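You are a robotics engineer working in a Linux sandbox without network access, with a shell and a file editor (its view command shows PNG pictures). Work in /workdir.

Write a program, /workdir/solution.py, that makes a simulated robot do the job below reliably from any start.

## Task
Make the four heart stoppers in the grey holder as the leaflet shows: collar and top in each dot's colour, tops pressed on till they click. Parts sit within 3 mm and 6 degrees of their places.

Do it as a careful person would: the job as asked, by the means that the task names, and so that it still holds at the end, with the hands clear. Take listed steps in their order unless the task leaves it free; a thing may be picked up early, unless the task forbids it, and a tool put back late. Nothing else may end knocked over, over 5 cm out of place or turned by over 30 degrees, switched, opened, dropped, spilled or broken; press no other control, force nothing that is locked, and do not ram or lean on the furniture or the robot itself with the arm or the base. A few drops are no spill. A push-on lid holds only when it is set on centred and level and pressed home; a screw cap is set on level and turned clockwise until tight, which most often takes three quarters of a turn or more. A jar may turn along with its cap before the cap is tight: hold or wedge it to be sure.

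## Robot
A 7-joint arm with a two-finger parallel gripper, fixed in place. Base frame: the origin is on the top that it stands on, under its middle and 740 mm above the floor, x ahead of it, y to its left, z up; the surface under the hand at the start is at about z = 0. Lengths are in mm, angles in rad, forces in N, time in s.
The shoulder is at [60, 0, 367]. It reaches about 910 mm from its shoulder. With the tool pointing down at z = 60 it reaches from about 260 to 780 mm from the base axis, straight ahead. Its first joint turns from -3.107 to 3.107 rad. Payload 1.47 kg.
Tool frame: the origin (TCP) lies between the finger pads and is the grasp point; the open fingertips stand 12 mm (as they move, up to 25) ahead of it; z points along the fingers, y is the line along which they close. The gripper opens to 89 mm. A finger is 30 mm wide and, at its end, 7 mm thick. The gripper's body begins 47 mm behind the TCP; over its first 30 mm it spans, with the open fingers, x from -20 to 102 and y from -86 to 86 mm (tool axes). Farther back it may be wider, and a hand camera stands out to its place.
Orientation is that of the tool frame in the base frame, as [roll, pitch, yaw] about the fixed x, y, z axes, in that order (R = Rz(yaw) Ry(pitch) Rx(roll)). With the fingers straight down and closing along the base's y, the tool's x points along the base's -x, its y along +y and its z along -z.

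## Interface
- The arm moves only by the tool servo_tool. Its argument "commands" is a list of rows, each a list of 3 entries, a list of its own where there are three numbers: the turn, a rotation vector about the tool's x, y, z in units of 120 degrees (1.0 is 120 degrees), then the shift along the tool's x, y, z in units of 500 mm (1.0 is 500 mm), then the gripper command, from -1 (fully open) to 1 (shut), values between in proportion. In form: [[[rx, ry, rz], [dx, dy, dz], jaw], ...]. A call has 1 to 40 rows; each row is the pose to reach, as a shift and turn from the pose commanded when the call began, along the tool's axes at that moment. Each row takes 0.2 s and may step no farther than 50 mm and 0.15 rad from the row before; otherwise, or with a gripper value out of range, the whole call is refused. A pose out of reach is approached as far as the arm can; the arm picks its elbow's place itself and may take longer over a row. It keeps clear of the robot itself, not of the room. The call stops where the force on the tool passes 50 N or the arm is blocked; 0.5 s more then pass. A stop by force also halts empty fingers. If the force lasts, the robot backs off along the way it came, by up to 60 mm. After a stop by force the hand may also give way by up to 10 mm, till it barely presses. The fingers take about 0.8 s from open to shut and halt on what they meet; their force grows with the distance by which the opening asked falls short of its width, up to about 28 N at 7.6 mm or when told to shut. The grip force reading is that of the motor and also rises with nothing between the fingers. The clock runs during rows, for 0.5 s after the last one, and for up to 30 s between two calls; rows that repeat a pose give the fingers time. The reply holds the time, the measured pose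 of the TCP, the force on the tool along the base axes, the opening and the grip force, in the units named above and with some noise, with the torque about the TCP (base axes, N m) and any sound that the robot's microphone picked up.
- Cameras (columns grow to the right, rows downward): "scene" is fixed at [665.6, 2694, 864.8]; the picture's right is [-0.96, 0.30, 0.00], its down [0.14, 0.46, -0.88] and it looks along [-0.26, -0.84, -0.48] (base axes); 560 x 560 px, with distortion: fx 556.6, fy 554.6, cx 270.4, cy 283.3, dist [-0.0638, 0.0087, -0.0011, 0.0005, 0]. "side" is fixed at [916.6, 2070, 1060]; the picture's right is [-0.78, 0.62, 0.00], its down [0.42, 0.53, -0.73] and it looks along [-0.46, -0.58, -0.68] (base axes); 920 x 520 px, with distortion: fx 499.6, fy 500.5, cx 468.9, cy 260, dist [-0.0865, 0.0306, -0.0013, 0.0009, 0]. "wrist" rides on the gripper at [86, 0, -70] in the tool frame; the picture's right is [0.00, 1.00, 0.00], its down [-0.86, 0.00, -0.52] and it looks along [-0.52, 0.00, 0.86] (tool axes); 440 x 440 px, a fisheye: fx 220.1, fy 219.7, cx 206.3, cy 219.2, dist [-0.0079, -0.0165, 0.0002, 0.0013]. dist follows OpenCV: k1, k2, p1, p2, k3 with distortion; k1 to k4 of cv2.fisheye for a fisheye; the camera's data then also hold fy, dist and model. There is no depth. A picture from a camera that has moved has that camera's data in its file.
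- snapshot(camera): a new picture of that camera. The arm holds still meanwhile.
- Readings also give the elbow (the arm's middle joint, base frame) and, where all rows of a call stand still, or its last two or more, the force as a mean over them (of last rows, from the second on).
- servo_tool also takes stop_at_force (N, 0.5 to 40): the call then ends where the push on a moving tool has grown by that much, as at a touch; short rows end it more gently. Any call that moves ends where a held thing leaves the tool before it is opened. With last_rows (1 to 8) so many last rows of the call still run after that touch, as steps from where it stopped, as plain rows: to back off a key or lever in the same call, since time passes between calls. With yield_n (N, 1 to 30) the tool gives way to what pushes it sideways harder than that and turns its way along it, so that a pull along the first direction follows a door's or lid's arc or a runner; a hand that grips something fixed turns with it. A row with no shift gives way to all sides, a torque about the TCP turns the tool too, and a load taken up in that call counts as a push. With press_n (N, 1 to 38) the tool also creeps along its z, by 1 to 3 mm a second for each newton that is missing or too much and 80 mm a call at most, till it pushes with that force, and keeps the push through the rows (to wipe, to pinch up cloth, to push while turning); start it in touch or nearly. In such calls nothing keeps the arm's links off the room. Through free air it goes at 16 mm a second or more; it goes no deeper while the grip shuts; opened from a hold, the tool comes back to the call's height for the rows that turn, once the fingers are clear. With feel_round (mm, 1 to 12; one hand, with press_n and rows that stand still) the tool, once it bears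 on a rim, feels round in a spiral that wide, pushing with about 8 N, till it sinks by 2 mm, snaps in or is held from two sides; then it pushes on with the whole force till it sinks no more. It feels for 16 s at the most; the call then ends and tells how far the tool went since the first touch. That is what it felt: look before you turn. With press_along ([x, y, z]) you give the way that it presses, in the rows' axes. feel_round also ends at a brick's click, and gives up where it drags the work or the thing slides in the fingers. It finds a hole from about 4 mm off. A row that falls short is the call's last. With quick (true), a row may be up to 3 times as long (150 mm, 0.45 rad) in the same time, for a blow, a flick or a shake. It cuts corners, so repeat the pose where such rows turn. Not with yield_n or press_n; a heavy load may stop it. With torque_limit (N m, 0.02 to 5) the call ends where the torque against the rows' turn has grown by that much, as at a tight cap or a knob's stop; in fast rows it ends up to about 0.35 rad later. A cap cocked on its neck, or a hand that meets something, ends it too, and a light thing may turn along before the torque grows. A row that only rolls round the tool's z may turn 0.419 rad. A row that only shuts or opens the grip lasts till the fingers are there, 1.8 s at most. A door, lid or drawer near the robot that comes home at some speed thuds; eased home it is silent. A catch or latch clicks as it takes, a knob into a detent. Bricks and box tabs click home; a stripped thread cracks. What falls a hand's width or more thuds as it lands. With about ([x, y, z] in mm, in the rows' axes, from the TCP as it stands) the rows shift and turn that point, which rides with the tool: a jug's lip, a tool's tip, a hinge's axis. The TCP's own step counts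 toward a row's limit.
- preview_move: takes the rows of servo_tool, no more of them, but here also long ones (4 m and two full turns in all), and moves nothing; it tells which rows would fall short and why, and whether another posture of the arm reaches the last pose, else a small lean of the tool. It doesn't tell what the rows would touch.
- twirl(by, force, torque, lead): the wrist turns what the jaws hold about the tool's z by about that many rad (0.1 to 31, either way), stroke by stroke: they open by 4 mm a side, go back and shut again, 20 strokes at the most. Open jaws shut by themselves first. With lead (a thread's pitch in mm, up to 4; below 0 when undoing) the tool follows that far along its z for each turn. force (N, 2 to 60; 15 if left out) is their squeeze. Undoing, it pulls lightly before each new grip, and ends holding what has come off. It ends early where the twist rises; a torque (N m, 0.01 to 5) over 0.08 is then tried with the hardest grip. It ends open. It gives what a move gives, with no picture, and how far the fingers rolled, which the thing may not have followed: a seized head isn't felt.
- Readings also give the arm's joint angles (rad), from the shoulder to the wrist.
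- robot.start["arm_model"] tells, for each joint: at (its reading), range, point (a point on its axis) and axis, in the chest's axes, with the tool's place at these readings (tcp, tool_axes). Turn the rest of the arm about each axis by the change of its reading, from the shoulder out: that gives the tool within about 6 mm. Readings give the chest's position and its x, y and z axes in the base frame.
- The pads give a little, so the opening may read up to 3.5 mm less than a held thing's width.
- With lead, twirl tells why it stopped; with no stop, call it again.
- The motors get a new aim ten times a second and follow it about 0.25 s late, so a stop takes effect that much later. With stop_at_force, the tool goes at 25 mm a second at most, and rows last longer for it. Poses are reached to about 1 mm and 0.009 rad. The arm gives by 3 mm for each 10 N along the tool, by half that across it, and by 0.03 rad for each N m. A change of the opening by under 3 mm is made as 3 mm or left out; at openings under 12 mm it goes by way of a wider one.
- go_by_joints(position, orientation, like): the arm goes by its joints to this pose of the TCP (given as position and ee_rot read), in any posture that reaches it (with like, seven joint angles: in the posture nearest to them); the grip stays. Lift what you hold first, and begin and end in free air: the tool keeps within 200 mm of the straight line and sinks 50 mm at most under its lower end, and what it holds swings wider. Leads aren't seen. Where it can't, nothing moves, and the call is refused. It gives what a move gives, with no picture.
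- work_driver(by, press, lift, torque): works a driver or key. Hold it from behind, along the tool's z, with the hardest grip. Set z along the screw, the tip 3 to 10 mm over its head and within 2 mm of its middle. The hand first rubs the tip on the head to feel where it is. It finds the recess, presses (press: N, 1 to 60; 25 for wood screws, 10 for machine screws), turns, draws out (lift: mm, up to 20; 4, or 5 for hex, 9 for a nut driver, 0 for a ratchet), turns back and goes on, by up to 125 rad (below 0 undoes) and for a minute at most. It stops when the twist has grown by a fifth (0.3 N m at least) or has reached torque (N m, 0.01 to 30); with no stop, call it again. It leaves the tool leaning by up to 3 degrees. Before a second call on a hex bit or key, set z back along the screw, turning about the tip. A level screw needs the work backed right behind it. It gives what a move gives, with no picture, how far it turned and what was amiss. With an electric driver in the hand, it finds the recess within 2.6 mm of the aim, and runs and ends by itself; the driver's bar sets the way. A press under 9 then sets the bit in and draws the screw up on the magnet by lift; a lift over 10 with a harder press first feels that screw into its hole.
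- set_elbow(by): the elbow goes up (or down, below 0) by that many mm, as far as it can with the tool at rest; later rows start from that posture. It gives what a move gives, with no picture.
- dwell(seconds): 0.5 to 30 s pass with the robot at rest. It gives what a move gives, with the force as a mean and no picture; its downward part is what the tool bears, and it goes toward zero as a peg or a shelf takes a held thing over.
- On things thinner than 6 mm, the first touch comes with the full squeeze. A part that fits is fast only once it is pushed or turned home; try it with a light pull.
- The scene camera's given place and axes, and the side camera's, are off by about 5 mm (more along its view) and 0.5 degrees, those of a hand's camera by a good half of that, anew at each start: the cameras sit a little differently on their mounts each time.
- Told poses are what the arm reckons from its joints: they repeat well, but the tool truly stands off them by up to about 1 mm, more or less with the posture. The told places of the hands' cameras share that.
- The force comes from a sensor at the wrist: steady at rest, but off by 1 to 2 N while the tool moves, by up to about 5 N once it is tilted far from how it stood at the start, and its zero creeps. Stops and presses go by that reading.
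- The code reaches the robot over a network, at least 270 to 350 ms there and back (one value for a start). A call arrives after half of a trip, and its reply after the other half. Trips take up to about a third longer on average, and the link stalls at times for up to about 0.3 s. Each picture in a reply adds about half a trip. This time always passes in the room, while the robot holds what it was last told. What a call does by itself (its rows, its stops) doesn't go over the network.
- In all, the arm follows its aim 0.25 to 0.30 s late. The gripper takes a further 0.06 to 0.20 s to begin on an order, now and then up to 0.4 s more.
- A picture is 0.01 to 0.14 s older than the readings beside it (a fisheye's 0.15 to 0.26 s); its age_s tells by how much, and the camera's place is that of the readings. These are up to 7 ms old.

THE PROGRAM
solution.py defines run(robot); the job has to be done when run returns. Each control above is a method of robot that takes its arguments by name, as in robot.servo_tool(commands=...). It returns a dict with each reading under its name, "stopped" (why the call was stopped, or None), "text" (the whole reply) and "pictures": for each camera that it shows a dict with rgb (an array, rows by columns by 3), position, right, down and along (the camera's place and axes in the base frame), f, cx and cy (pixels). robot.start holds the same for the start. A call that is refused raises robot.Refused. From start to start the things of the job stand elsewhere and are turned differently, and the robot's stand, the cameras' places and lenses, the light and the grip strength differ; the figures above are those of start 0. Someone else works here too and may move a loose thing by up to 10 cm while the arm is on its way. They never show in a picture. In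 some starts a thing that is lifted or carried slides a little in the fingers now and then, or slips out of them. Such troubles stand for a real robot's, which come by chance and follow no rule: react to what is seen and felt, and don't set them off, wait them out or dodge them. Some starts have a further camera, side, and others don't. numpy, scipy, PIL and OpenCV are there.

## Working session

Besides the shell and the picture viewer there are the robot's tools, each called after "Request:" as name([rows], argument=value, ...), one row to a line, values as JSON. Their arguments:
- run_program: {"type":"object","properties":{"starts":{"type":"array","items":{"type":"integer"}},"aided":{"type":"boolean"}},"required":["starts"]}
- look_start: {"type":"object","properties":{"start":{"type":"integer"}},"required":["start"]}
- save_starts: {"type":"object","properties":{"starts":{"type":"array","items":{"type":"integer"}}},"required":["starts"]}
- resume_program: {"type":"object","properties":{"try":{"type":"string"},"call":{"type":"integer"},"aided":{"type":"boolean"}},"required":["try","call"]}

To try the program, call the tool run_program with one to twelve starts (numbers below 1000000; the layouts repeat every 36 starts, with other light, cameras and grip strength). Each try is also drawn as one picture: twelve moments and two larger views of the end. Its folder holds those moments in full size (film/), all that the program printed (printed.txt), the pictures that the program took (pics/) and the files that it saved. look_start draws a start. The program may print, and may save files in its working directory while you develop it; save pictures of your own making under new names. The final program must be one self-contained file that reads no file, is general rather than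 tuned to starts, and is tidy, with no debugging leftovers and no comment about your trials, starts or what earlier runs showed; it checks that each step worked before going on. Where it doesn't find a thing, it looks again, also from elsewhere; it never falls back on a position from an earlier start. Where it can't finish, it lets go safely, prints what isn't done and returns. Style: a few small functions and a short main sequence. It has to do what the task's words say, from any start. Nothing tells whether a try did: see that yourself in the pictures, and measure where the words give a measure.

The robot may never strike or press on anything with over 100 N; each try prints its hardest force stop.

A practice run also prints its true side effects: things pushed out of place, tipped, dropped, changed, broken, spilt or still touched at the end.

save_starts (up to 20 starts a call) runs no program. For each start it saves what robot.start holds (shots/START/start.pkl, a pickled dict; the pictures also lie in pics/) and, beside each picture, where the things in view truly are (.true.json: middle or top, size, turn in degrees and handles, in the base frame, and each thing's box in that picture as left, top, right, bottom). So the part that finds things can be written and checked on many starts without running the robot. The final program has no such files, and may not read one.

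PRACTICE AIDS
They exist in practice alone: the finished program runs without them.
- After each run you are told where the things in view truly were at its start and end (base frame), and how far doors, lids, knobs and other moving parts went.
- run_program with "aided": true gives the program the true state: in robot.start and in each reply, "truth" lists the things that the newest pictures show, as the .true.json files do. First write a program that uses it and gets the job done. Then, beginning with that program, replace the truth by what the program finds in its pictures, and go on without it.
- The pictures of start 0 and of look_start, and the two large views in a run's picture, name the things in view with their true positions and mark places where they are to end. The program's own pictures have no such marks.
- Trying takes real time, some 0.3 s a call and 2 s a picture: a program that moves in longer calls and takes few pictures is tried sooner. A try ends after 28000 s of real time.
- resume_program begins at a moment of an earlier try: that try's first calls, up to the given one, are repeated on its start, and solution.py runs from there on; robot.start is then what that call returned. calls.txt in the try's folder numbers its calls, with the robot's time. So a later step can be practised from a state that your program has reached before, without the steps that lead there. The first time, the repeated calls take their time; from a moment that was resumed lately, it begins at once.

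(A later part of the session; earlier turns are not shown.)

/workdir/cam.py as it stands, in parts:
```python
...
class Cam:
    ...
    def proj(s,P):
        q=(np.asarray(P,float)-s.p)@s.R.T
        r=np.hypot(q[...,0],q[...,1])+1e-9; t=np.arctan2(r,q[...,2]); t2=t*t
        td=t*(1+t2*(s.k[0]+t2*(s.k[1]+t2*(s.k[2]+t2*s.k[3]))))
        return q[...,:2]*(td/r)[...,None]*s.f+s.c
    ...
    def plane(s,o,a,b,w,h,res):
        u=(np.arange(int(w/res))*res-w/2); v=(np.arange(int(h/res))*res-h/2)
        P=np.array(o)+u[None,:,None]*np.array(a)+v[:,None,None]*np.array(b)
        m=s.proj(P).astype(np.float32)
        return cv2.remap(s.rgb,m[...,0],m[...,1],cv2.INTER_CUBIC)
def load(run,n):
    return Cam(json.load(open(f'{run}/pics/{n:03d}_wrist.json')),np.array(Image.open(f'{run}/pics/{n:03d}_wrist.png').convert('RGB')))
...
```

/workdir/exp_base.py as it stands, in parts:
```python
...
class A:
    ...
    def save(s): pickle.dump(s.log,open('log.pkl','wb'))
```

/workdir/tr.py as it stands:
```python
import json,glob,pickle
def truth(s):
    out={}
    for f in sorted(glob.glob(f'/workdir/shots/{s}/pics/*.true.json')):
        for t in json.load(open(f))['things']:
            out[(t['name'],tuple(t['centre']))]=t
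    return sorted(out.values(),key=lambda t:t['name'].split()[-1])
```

View /workdir/v/lay0.png

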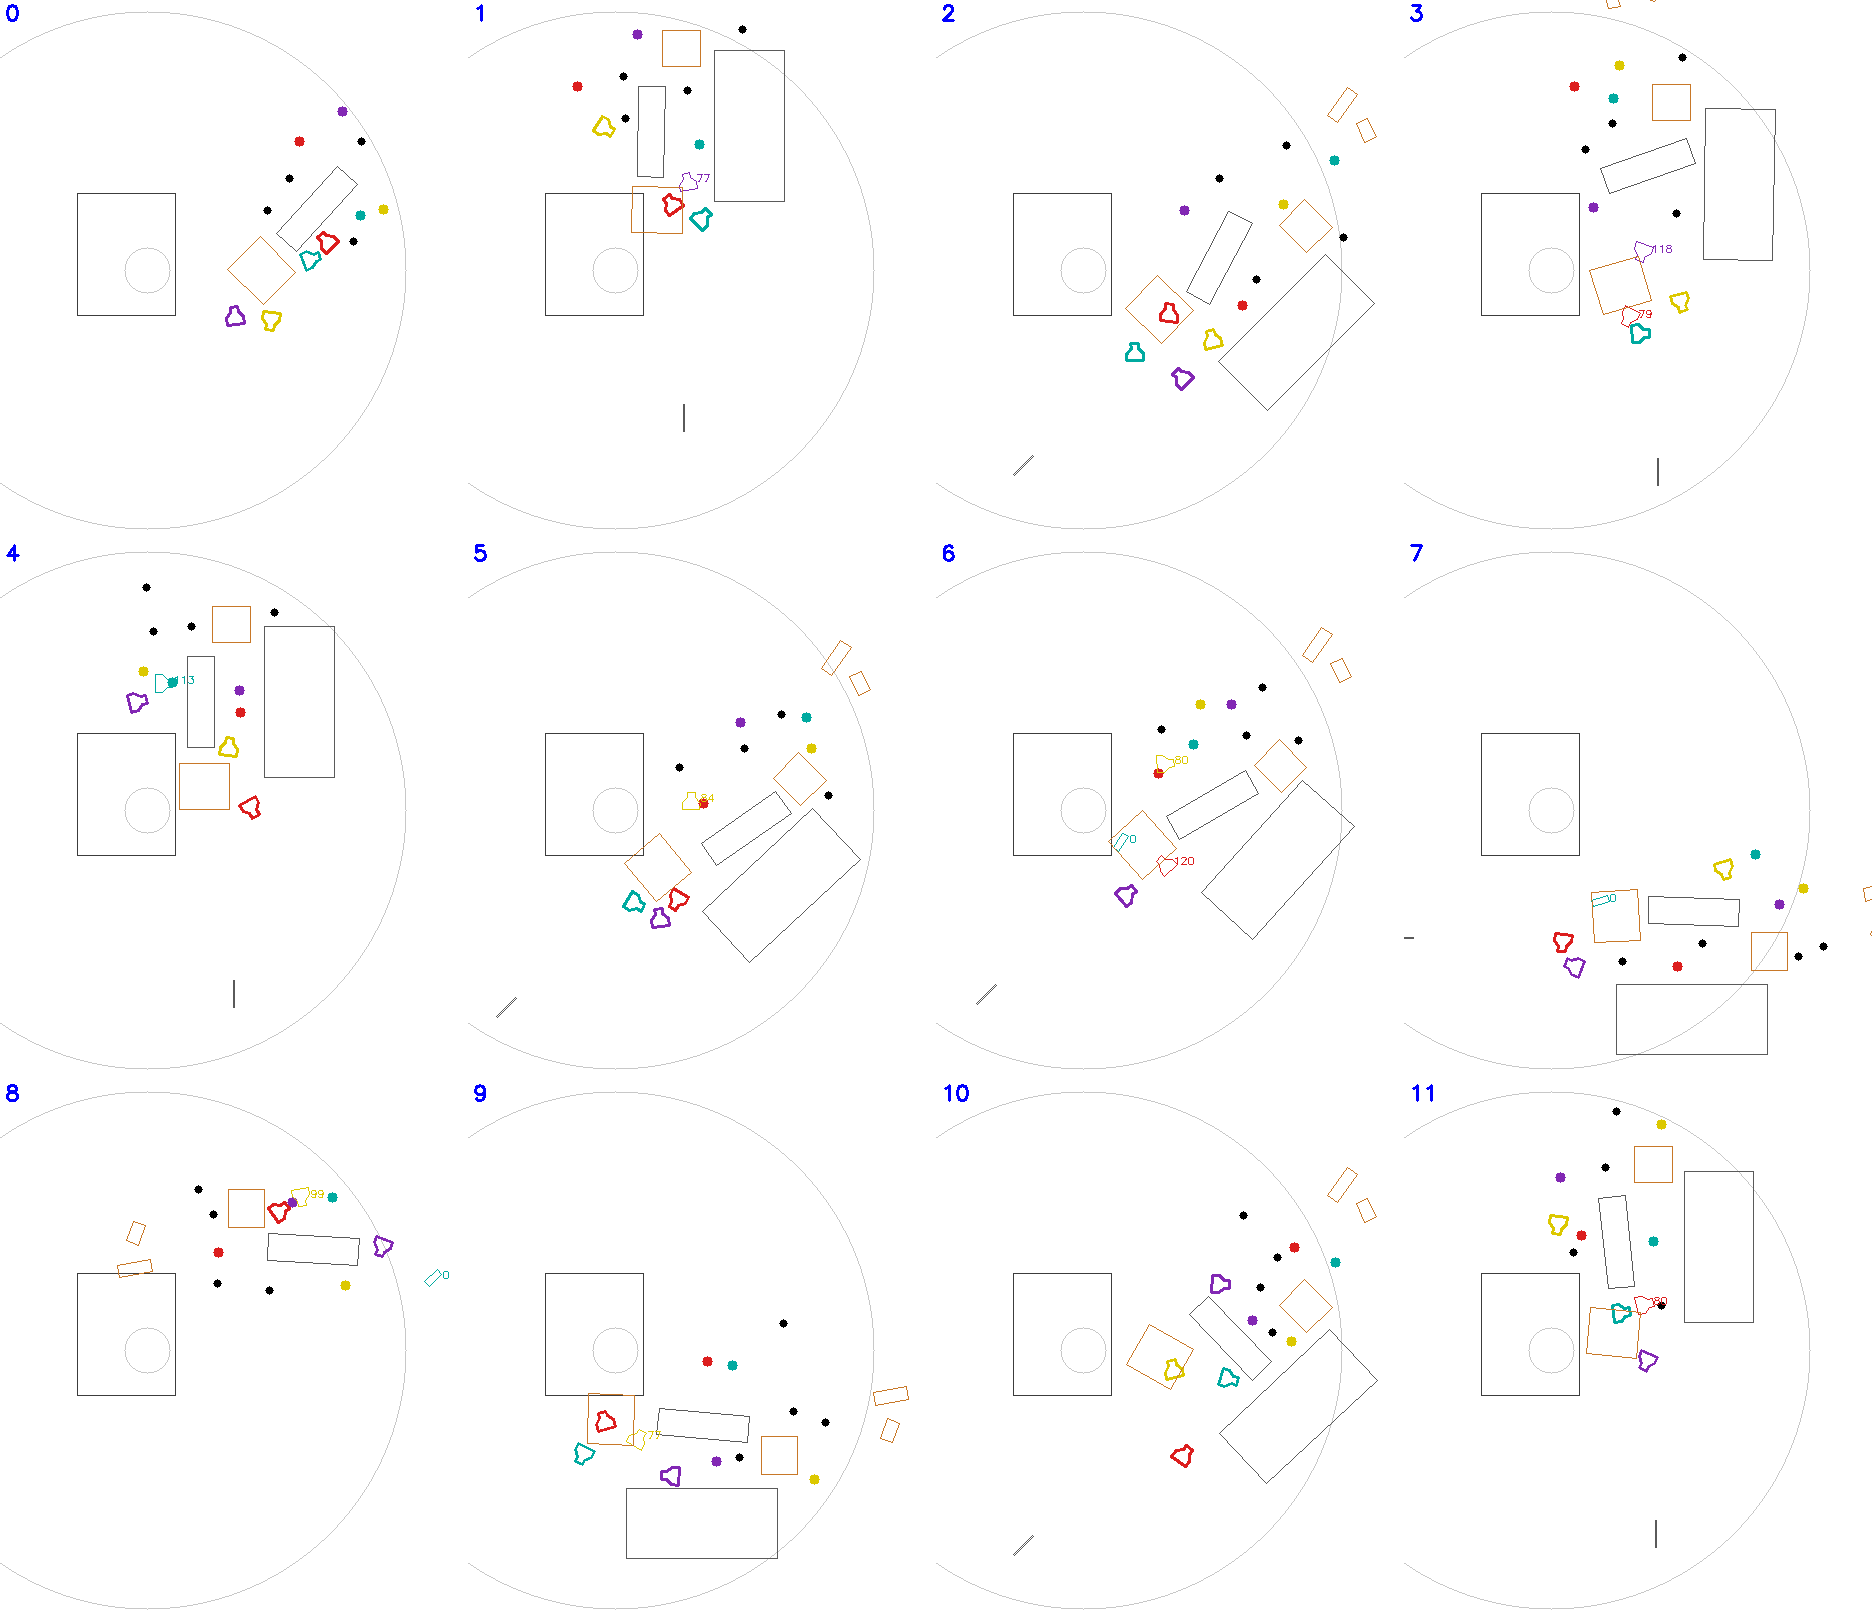

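View /workdir/v/lay1.png

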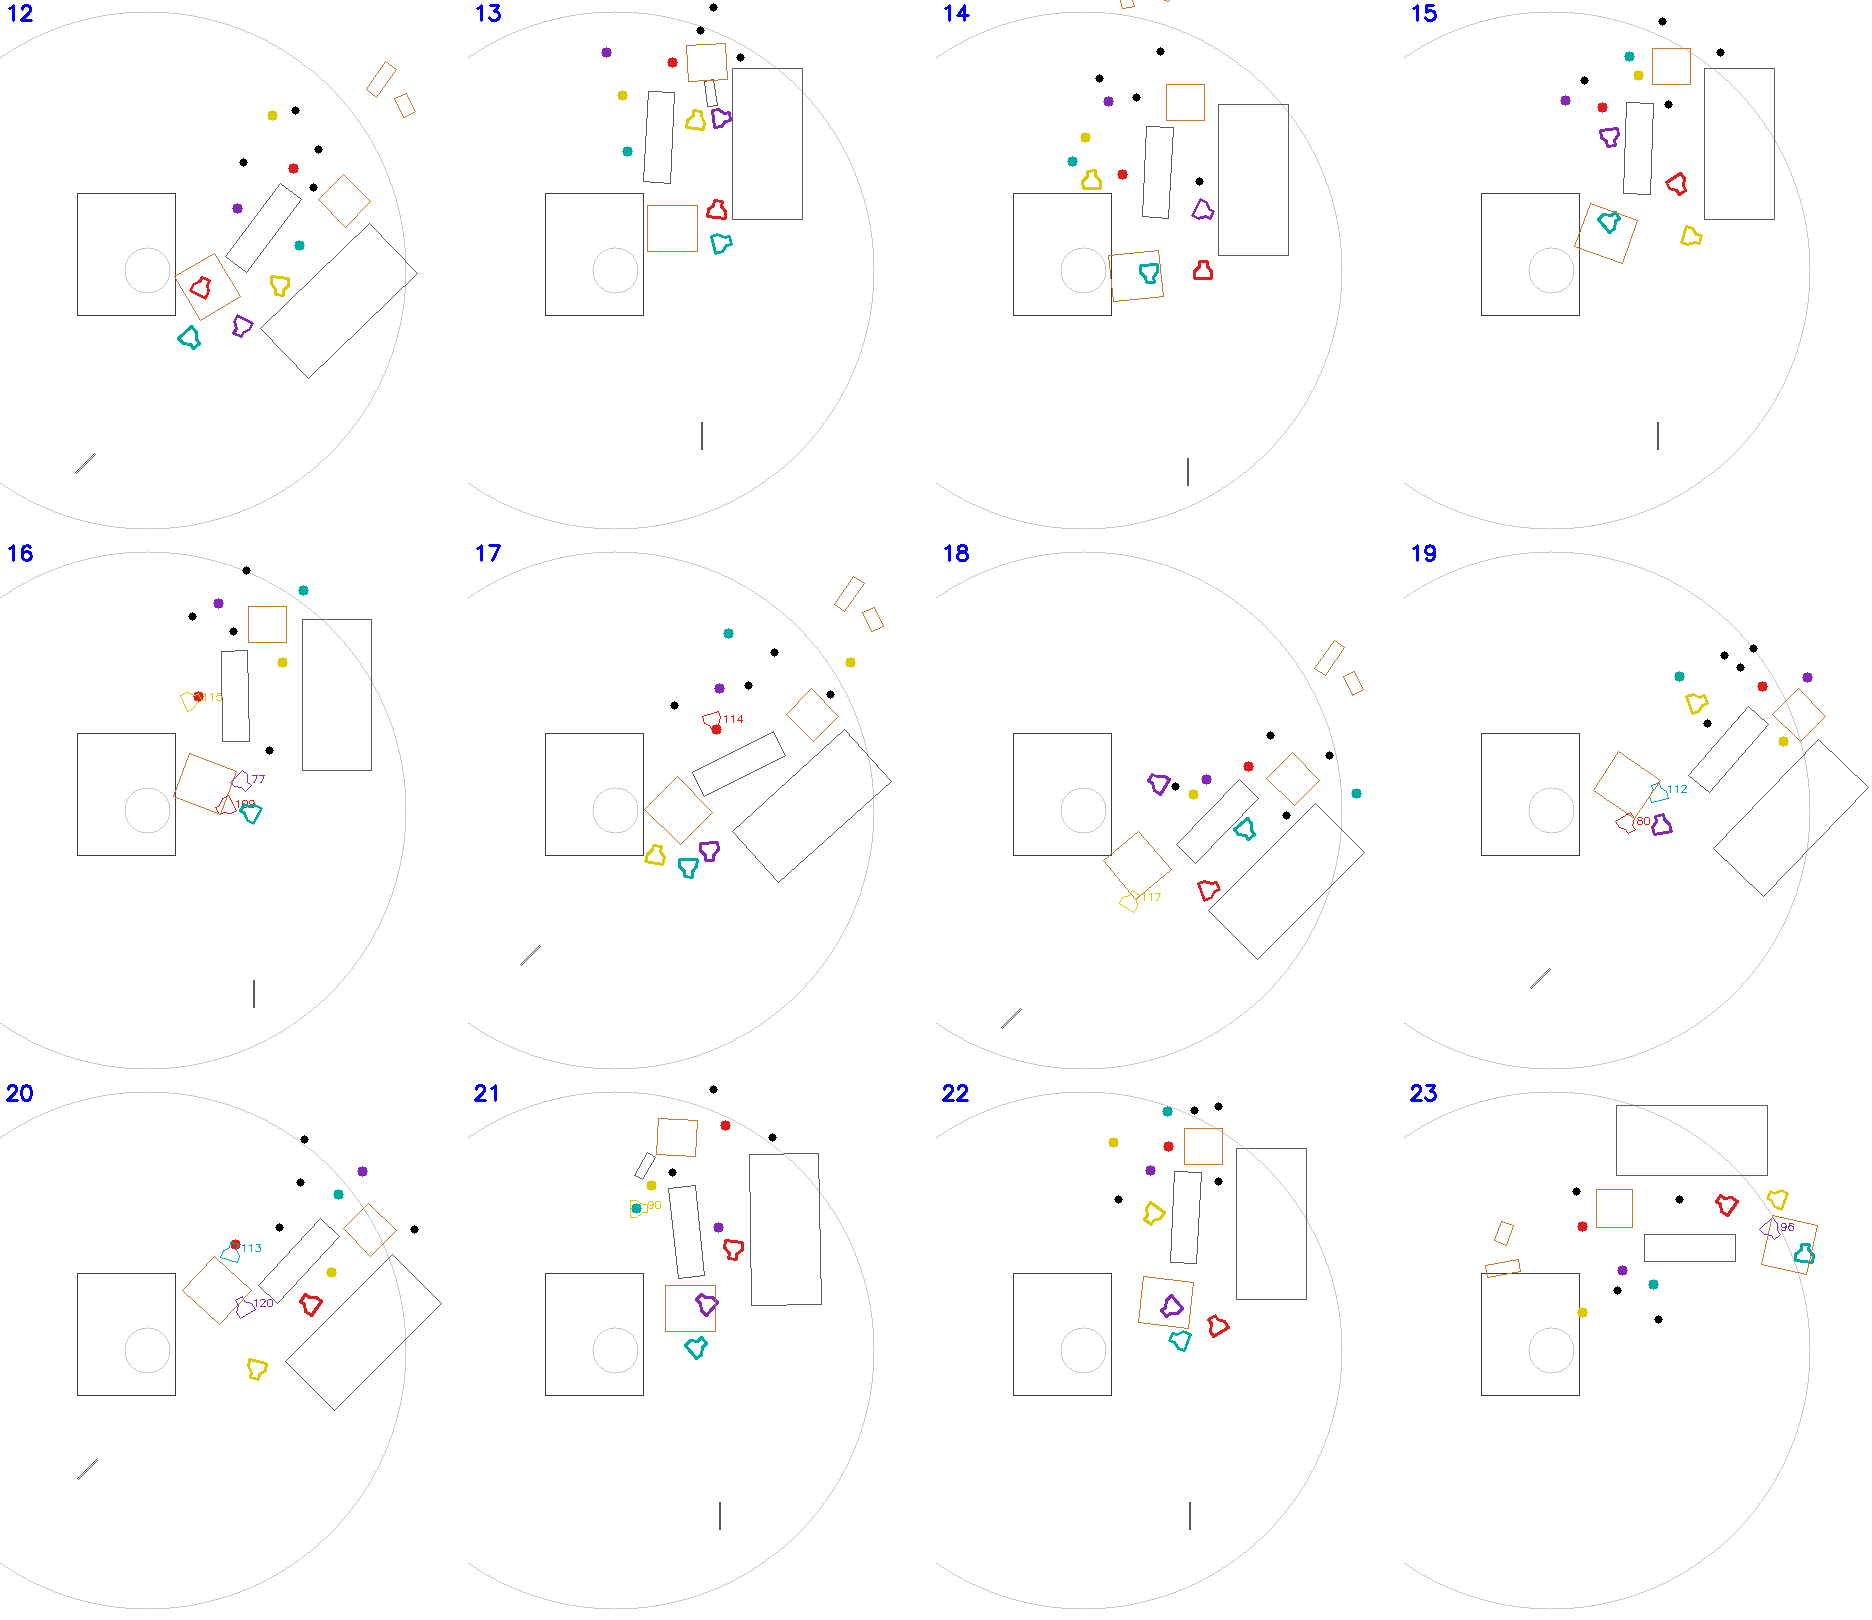

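View /workdir/v/lay2.png

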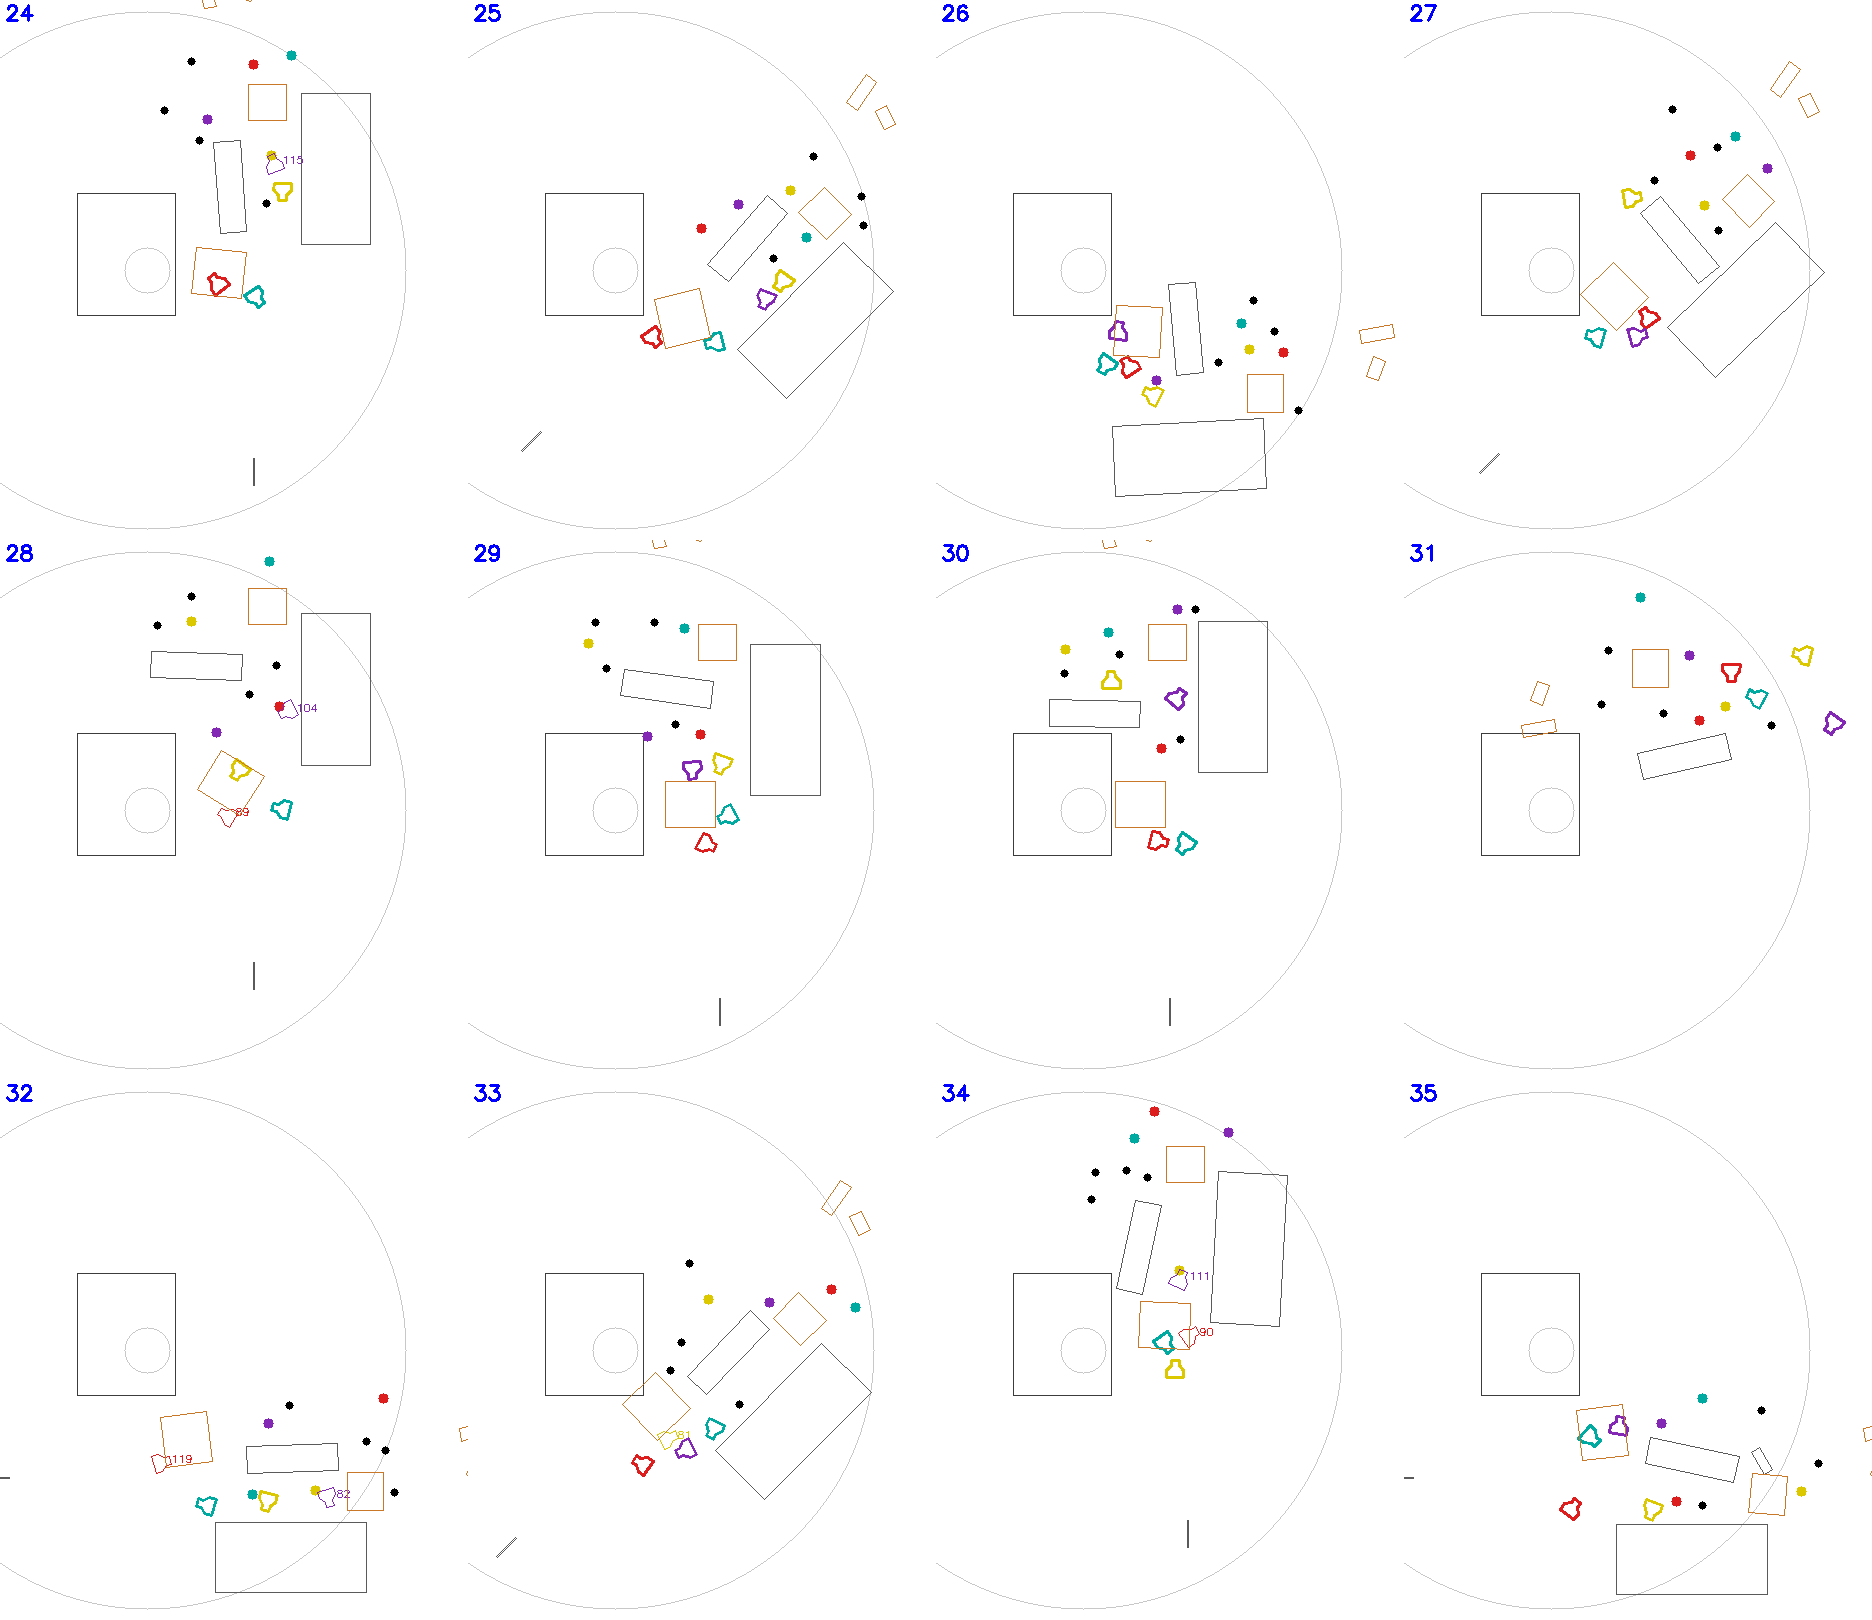

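```bash
cd /workdir
cat > data.py <<'EOF'
import glob,pickle,json,numpy as np
from PIL import Image
def run_of(l): return glob.glob(f'/workdir/runs/01[1-4]_start{72+l}')[0]
def log(l):
    r=run_of(l)
    try: return pickle.load(open(r+'/log.pkl','rb'))
    except FileNotFoundError:
        out=[]
        for f in sorted(glob.glob(r+'/pics/*_wrist.json'))[1:]:
            d=json.load(open(f)); d['rgb']=np.array(Image.open(f[:-5]+'.png').convert('RGB')); out.append({'pictures':{'wrist':d},'truth':[]})
        return out
LAY=pickle.load(open('/workdir/layouts.pkl','rb'))
EOF
cat > c1.py <<'EOF'
from data import *; from cam import Cam
import cv2
from scipy.spatial.transform import Rotation as Rot
import matplotlib; matplotlib.use('Agg')
EOF
python3 c1.py; ls runs/012_start72/pics | head -8; python3 -c "
from data import *
from cam import Cam
import cv2
ims=[]
for l in range(36):
    L=log(l)
    if len(L)<12: continue
    ims.append(cv2.resize(L[11]['pictures']['wrist']['rgb'][:340],None,fx=.7,fy=.7,interpolation=cv2.INTER_AREA))
ims=ims[:30]
Image.fromarray(np.vstack([np.hstack(ims[i*6:i*6+6]) for i in range(5)])).save('v/m.png')
"
```

```text
000_scene.json
000_scene.png
000_side.json
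000_side.png
000_wrist.json
000_wrist.png
005_wrist.json
005_wrist.pngTraceback (most recent call last):
  File "/workdir/c1.py", line 4, in <module>
    import matplotlib; matplotlib.use('Agg')
    ^^^^^^^^^^^^^^^^^
ModuleNotFoundError: No module named 'matplotlib'
```

View /workdir/v/m.png

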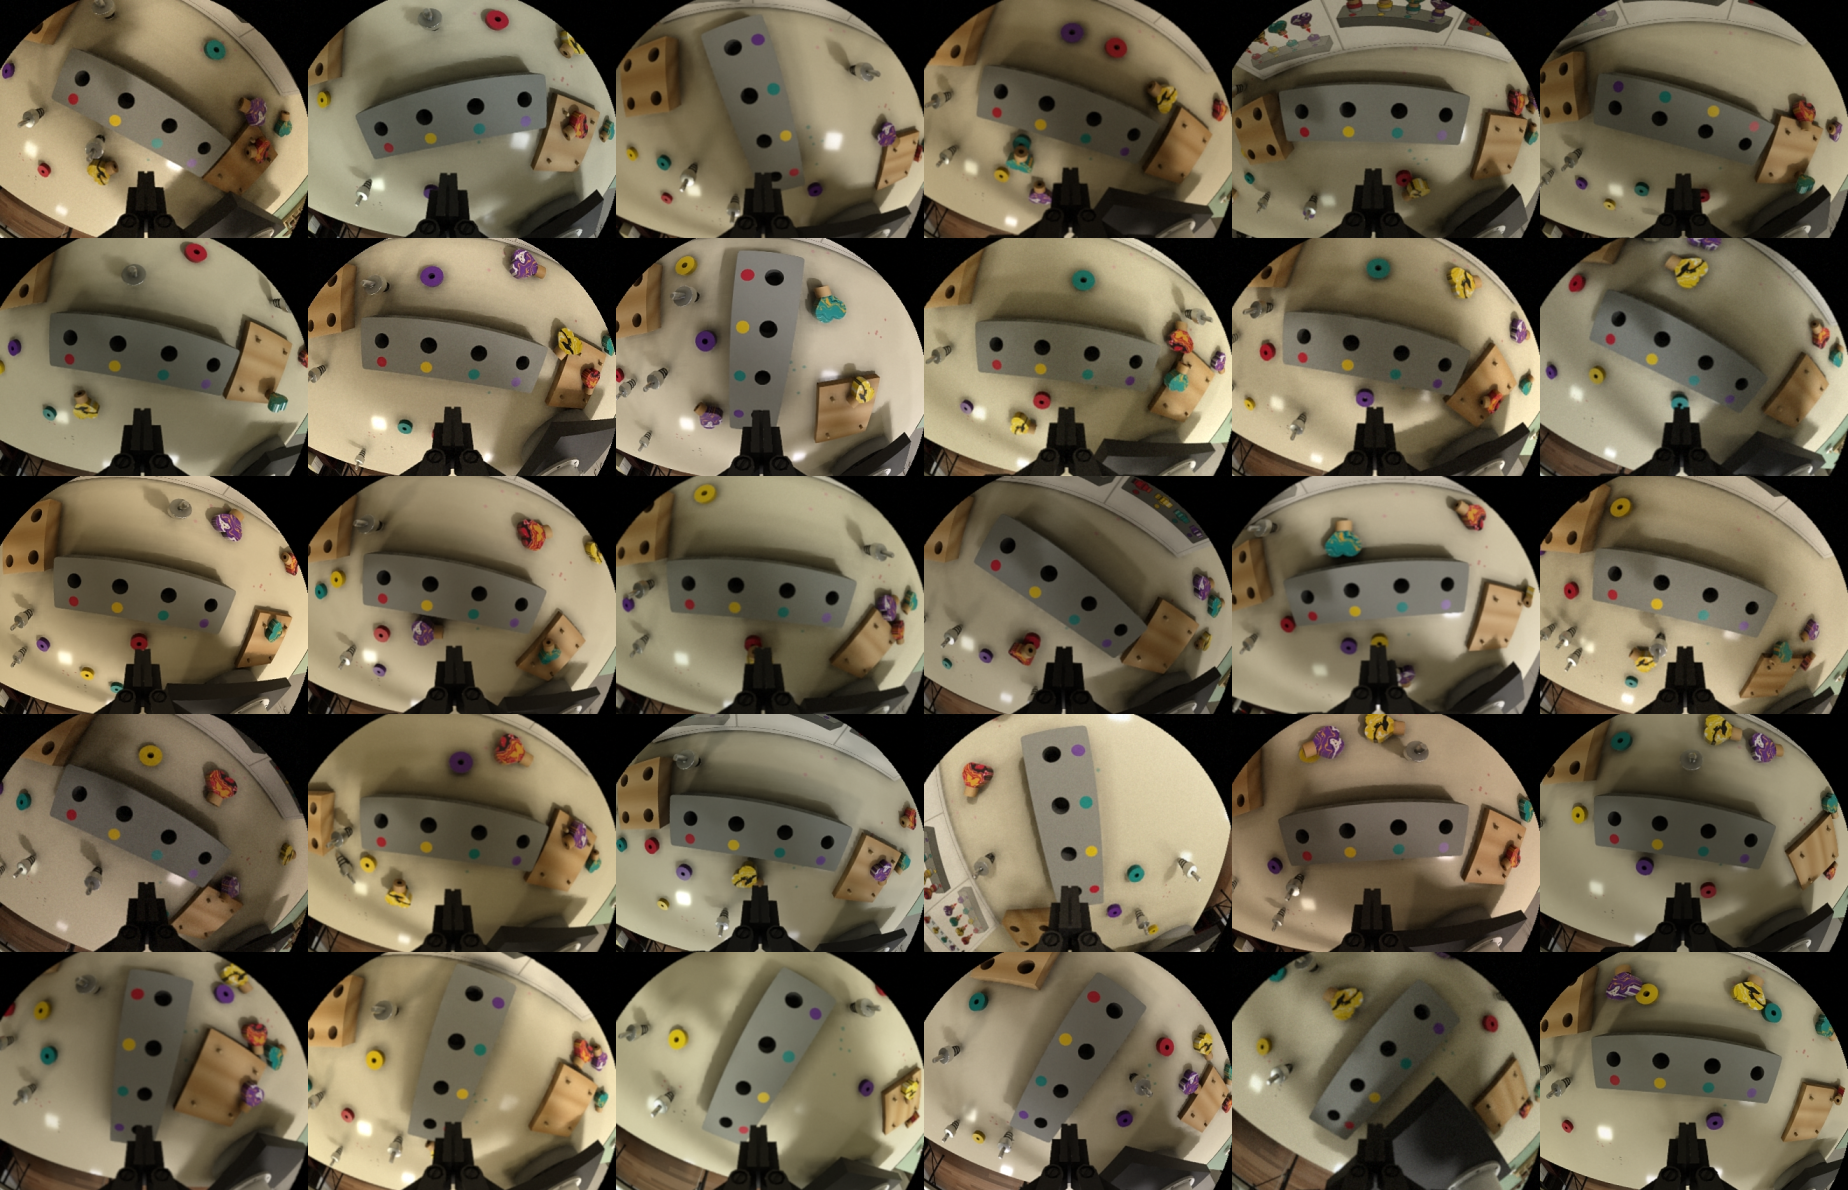

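```bash
cd /workdir && cat > c1.py <<'EOF'
from data import *; from cam import Cam
import cv2
from scipy.spatial.transform import Rotation as Rot
def pose(t): return Rot.from_euler('z',t['yaw'],degrees=True).as_matrix(),np.array(t['centre'])
def chroma(rgb):
    L=np.log(rgb.astype(np.float32)+6); return np.stack([L[...,0]-L[...,1],L[...,1]-L[...,2],L.mean(-1)],-1)
S={}
rng=np.random.default_rng(0)
for l in range(36):
    L=log(l)
    if len(L)<12: continue
    H=[t for t in LAY[l] if 'holder' in t['name']][0]; hc=np.array(H['centre'])
    row=[]
    for vi,e in enumerate(L):
        c=Cam(e['pictures']['wrist']); C=chroma(cv2.GaussianBlur(c.rgb,(0,0),.7))
        def samp(P):
            uv=c.proj(P); ok=(np.hypot(*(uv-c.c).T)<200)&(uv[:,1]<235)&(uv[:,1]>0)&(uv[:,0]>0); return C[uv[ok,1].astype(int),uv[ok,0].astype(int)]
        tb=samp(np.c_[hc[:2]+rng.uniform(-200,200,(1500,2)),np.zeros(1500)])
        if len(tb)<500: continue
        ref=np.median(tb,0)
        for _ in range(5): ref=np.median(tb[np.linalg.norm((tb-ref)[:,:2],axis=1)<.06],0)
        if vi in(10,11): row.append(ref.round(2))
        if vi<10 or vi>13: continue
        for t in LAY[l]:
            R,p=pose(t); n=t['name']; u=rng.uniform(-1,1,(30,3))
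            if 'collar' in n: a=u[:,0]*np.pi; P=np.c_[10*np.cos(a),10*np.sin(a),a*0+6]
            elif 'holder' in n: P=u*[110,8,0]+[0,27,20]
            elif 'block' in n and 'drilled' in n: P=u*[10,45,0]+[0,0,19]
            elif 'peg' in n: P=u*[50,50,0]+[0,0,2]
            elif 'steel' in n and t['tilt']<5: P=u*[7,7,0]+[0,0,10]
            elif 'heart' in n and t['tilt']==93: P=u*[12,8,0]+[0,-9,9]
            elif 'leaflet' in n: s=rng.uniform(.05,.9,30); P=np.c_[u[:,0]*200,-96+135*s,265*s-133]
            else: continue
            S.setdefault(n,[]).append(samp(P@R.T+p)-ref)
            if 'heart' in n: S.setdefault('neck',[]).append(samp((u*[5,2,0]+[0,18,10])@R.T+p)-ref)
            if 'holder' in n:
                for k,nm in enumerate(['red','yellow','teal','purple']): S.setdefault(nm+' dot',[]).append(samp((u*[2,2,0]+[-90+60*k,-22,20])@R.T+p)-ref)
                S.setdefault('hole',[]).append(samp((u*[3,3,0]+[30,6,20])@R.T+p)-ref)
        S.setdefault('table',[]).append(tb[:60]-ref)
    print(l,row)
ims=[]
for n,v in sorted(S.items()):
    v=np.vstack(v); print(f'{n:18s}',len(v),np.percentile(v,[10,50,90],axis=0).T.round(2).tolist())
    im=np.zeros((300,300),np.float32); ij=np.clip((v[:,:2]*100+[110,140]).astype(int),0,299); np.add.at(im,(299-ij[:,1],ij[:,0]),1)
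    im=cv2.cvtColor((np.clip(np.sqrt(im)*110,0,255)).astype(np.uint8),cv2.COLOR_GRAY2RGB)
    for k in range(-4,5): 
        cv2.line(im,(110+50*k,0),(110+50*k,299),(255,0,0) if k==0 else (0,60,60)); cv2.line(im,(0,159-50*k),(299,159-50*k),(255,0,0) if k==0 else (0,60,60))
    cv2.putText(im,n,(3,15),0,.5,(255,255,0)); ims.append(im)
while len(ims)%5: ims.append(ims[0]*0)
Image.fromarray(np.vstack([np.hstack(ims[i:i+5]) for i in range(0,len(ims),5)])).save('v/m.png')
EOF
python3 c1.py
```

```text
1 [array([0.11, 0.27, 4.92], dtype=float32), array([0.11, 0.27, 4.91], dtype=float32)]
2 [array([0.03, 0.18, 4.87], dtype=float32), array([0.03, 0.19, 4.93], dtype=float32)]
3 [array([0.07, 0.22, 4.7 ], dtype=float32), array([0.07, 0.21, 4.98], dtype=float32)]
4 [array([0.1 , 0.26, 4.31], dtype=float32), array([0.1 , 0.26, 4.78], dtype=float32)]
5 [array([0.07, 0.26, 4.64], dtype=float32), array([0.06, 0.21, 4.73], dtype=float32)]
6 [array([0.06, 0.23, 4.78], dtype=float32), array([0.06, 0.23, 4.73], dtype=float32)]
7 [array([0.06, 0.23, 4.84], dtype=float32), array([0.05, 0.21, 4.75], dtype=float32)]
9 [array([0.1 , 0.22, 4.88], dtype=float32), array([0.09, 0.21, 4.95], dtype=float32)]
10 [array([0.07, 0.16, 4.9 ], dtype=float32), array([0.07, 0.16, 5.01], dtype=float32)]
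11 [array([0.07, 0.23, 4.87], dtype=float32), array([0.06, 0.22, 4.97], dtype=float32)]
12 [array([0.08, 0.21, 4.95], dtype=float32), array([0.08, 0.22, 4.81], dtype=float32)]
13 [array([0.04, 0.17, 4.83], dtype=float32), array([0.05, 0.18, 4.9 ], dtype=float32)]
14 [array([0.11, 0.26, 4.88], dtype=float32), array([0.11, 0.26, 4.88], dtype=float32)]
15 [array([0.09, 0.22, 4.84], dtype=float32), array([0.09, 0.21, 4.91], dtype=float32)]
16 [array([0.05, 0.21, 4.96], dtype=float32), array([0.04, 0.2 , 4.86], dtype=float32)]
17 [array([0.07, 0.18, 4.71], dtype=float32), array([0.08, 0.21, 4.76], dtype=float32)]
18 [array([0.07, 0.18, 4.96], dtype=float32), array([0.06, 0.17, 5.09], dtype=float32)]
19 [array([0.09, 0.23, 4.85], dtype=float32), array([0.1 , 0.25, 4.95], dtype=float32)]
20 [array([0.12, 0.2 , 4.7 ], dtype=float32), array([0.12, 0.2 , 4.78], dtype=float32)]
21 [array([0.1 , 0.29, 4.76], dtype=float32), array([0.09, 0.28, 4.73], dtype=float32)]
22 [array([0.04, 0.2 , 4.77], dtype=float32), array([0.03, 0.17, 4.88], dtype=float32)]
23 [array([0.08, 0.2 , 5.11], dtype=float32), array([0.07, 0.2 , 5.19], dtype=float32)]
24 [array([0.14, 0.22, 4.81], dtype=float32), array([0.14, 0.21, 4.84], dtype=float32)]
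25 [array([0.05, 0.2 , 4.79], dtype=float32), array([0.05, 0.21, 4.73], dtype=float32)]
26 [array([0.07, 0.2 , 4.81], dtype=float32), array([0.08, 0.2 , 4.72], dtype=float32)]
27 [array([0.07, 0.21, 4.85], dtype=float32), array([0.08, 0.24, 5.01], dtype=float32)]
28 [array([0.05, 0.25, 4.98], dtype=float32), array([0.04, 0.23, 5.05], dtype=float32)]
29 [array([0.1 , 0.22, 4.69], dtype=float32), array([0.07, 0.17, 4.96], dtype=float32)]
30 [array([0.04, 0.2 , 4.3 ], dtype=float32), array([0.05, 0.2 , 4.83], dtype=float32)]
32 [array([0.06, 0.24, 4.87], dtype=float32), array([0.05, 0.22, 4.92], dtype=float32)]
33 [array([0.01, 0.11, 4.92], dtype=float32), array([0.01, 0.11, 4.91], dtype=float32)]
34 [array([0.12, 0.25, 4.68], dtype=float32), array([0.12, 0.24, 4.64], dtype=float32)]
35 [array([0.07, 0.24, 4.85], dtype=float32), array([0.07, 0.23, 4.96], dtype=float32)]
drilled block      293 [[0.14, 0.17, 0.21], [0.22, 0.3, 0.38], [-0.49, -0.24, -0.0]]
hole               3960 [[-0.12, -0.04, 0.05], [-0.21, -0.08, 0.03], [-2.79, -2.52, -2.12]]
neck               2523 [[0.11, 0.16, 0.22], [0.13, 0.22, 0.35], [-0.48, -0.12, 0.13]]
peg board          794 [[0.12, 0.15, 0.26], [0.11, 0.19, 0.37], [-0.71, -0.06, 0.15]]
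purple collar      1441 [[0.27, 0.5, 0.57], [-1.1, -0.98, -0.6], [-0.93, -0.75, -0.41]]
purple dot         3138 [[0.11, 0.4, 0.5], [-0.99, -0.85, -0.44], [-0.9, -0.56, -0.16]]
purple heart top   725 [[0.03, 0.34, 0.47], [-0.79, -0.5, -0.2], [-0.73, -0.26, 0.25]]
red collar         1490 [[0.31, 1.25, 1.54], [-0.48, -0.3, 0.07], [-1.33, -0.79, -0.4]]
red dot            2970 [[0.63, 1.33, 1.49], [-0.47, -0.37, -0.18], [-1.07, -0.82, -0.45]]
red heart top      591 [[0.38, 0.6, 0.79], [-0.09, 0.2, 0.56], [-0.88, -0.46, -0.18]]
steel stopper      2851 [[-0.05, -0.02, 0.01], [-0.11, -0.03, 0.04], [-0.69, -0.41, -0.03]]
stopper holder     3618 [[-0.05, -0.04, -0.01], [-0.11, -0.06, -0.01], [-0.53, -0.31, -0.1]]
stopper leaflet    160 [[-0.03, -0.02, 0.01], [-0.11, -0.06, -0.01], [-0.62, 0.02, 0.37]]
table              7920 [[-0.04, 0.0, 0.06], [-0.09, 0.0, 0.13], [-0.66, -0.17, 0.2]]
teal collar        1119 [[-1.35, -1.01, 0.01], [-0.13, -0.08, 0.09], [-0.92, -0.66, -0.06]]
teal dot           3960 [[-1.26, -1.13, -0.78], [-0.13, -0.08, -0.03], [-0.95, -0.77, -0.44]]
teal heart top     397 [[-1.38, -0.9, -0.25], [-0.13, -0.05, 0.17], [-0.81, -0.36, -0.13]]
yellow collar      1243 [[0.08, 0.12, 0.15], [0.48, 1.4, 1.71], [-0.74, -0.5, -0.15]]
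yellow dot         3960 [[0.09, 0.13, 0.15], [1.13, 1.47, 1.66], [-0.66, -0.49, -0.22]]
yellow heart top   1018 [[0.05, 0.09, 0.17], [0.4, 0.72, 1.06], [-1.27, -0.32, 0.07]]
```

View /workdir/v/m.png

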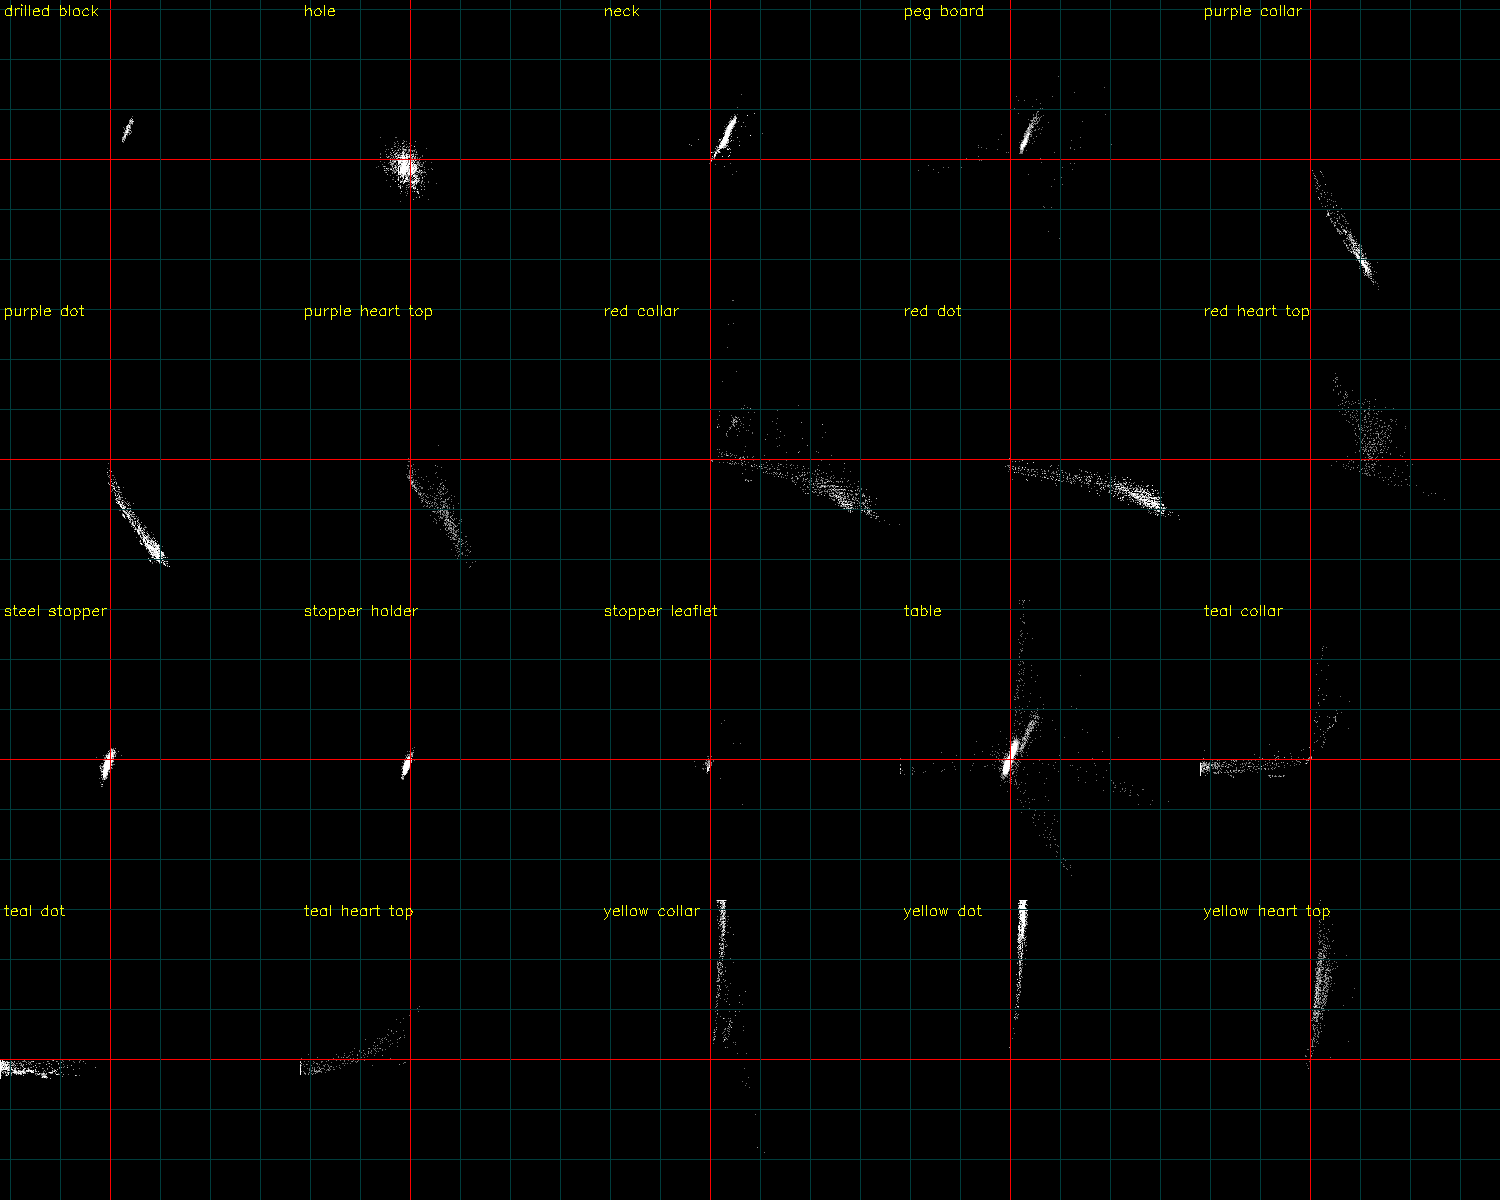

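```bash
cd /workdir && cat > c2.py <<'EOF'
from data import *; from cam import Cam
import cv2,sys
rng=np.random.default_rng(1)
A=[];B=[]
for l in range(36):
    L=log(l)
    for vi,e in enumerate(L):
        c=Cam(e['pictures']['wrist'])
        for t in LAY[l]:
            if 'steel' not in t['name']: continue
            p=np.array(t['centre']); uv=c.proj(p); d=np.linalg.norm(p-c.p)
            if np.hypot(*(uv-c.c))>165 or uv[1]>225: continue
            z=(p-c.p)/d; x=np.cross(z,[0,0,1.]); x/=np.linalg.norm(x); y=np.cross(z,x)
            im=c.plane(p,x,y,100,100,.8)
            (A if d<270 else B).append((im,l,d))
def tile(im,l,d):
    Lg=np.log(cv2.GaussianBlur(im,(0,0),1).astype(np.float32)+6); v=Lg[...,0]*.5+Lg[...,1]*.5-Lg[...,2]; v=v-np.median(v)
    g=np.clip(128+v*900,0,255).astype(np.uint8); im=im.copy(); cv2.putText(im,f'{l} {d:.0f}',(2,10),0,.35,(255,0,0))
    return np.vstack([im,np.dstack([g]*3)])
s=[A[i] for i in rng.choice(len(A),30,replace=False)]+[B[i] for i in rng.choice(len(B),45,replace=False)]
ims=[tile(*a) for a in s]
Image.fromarray(np.vstack([np.hstack(ims[i:i+15]) for i in range(0,75,15)])).save('v/m.png')
EOF
python3 c2.py
```

```text
(no output)
```

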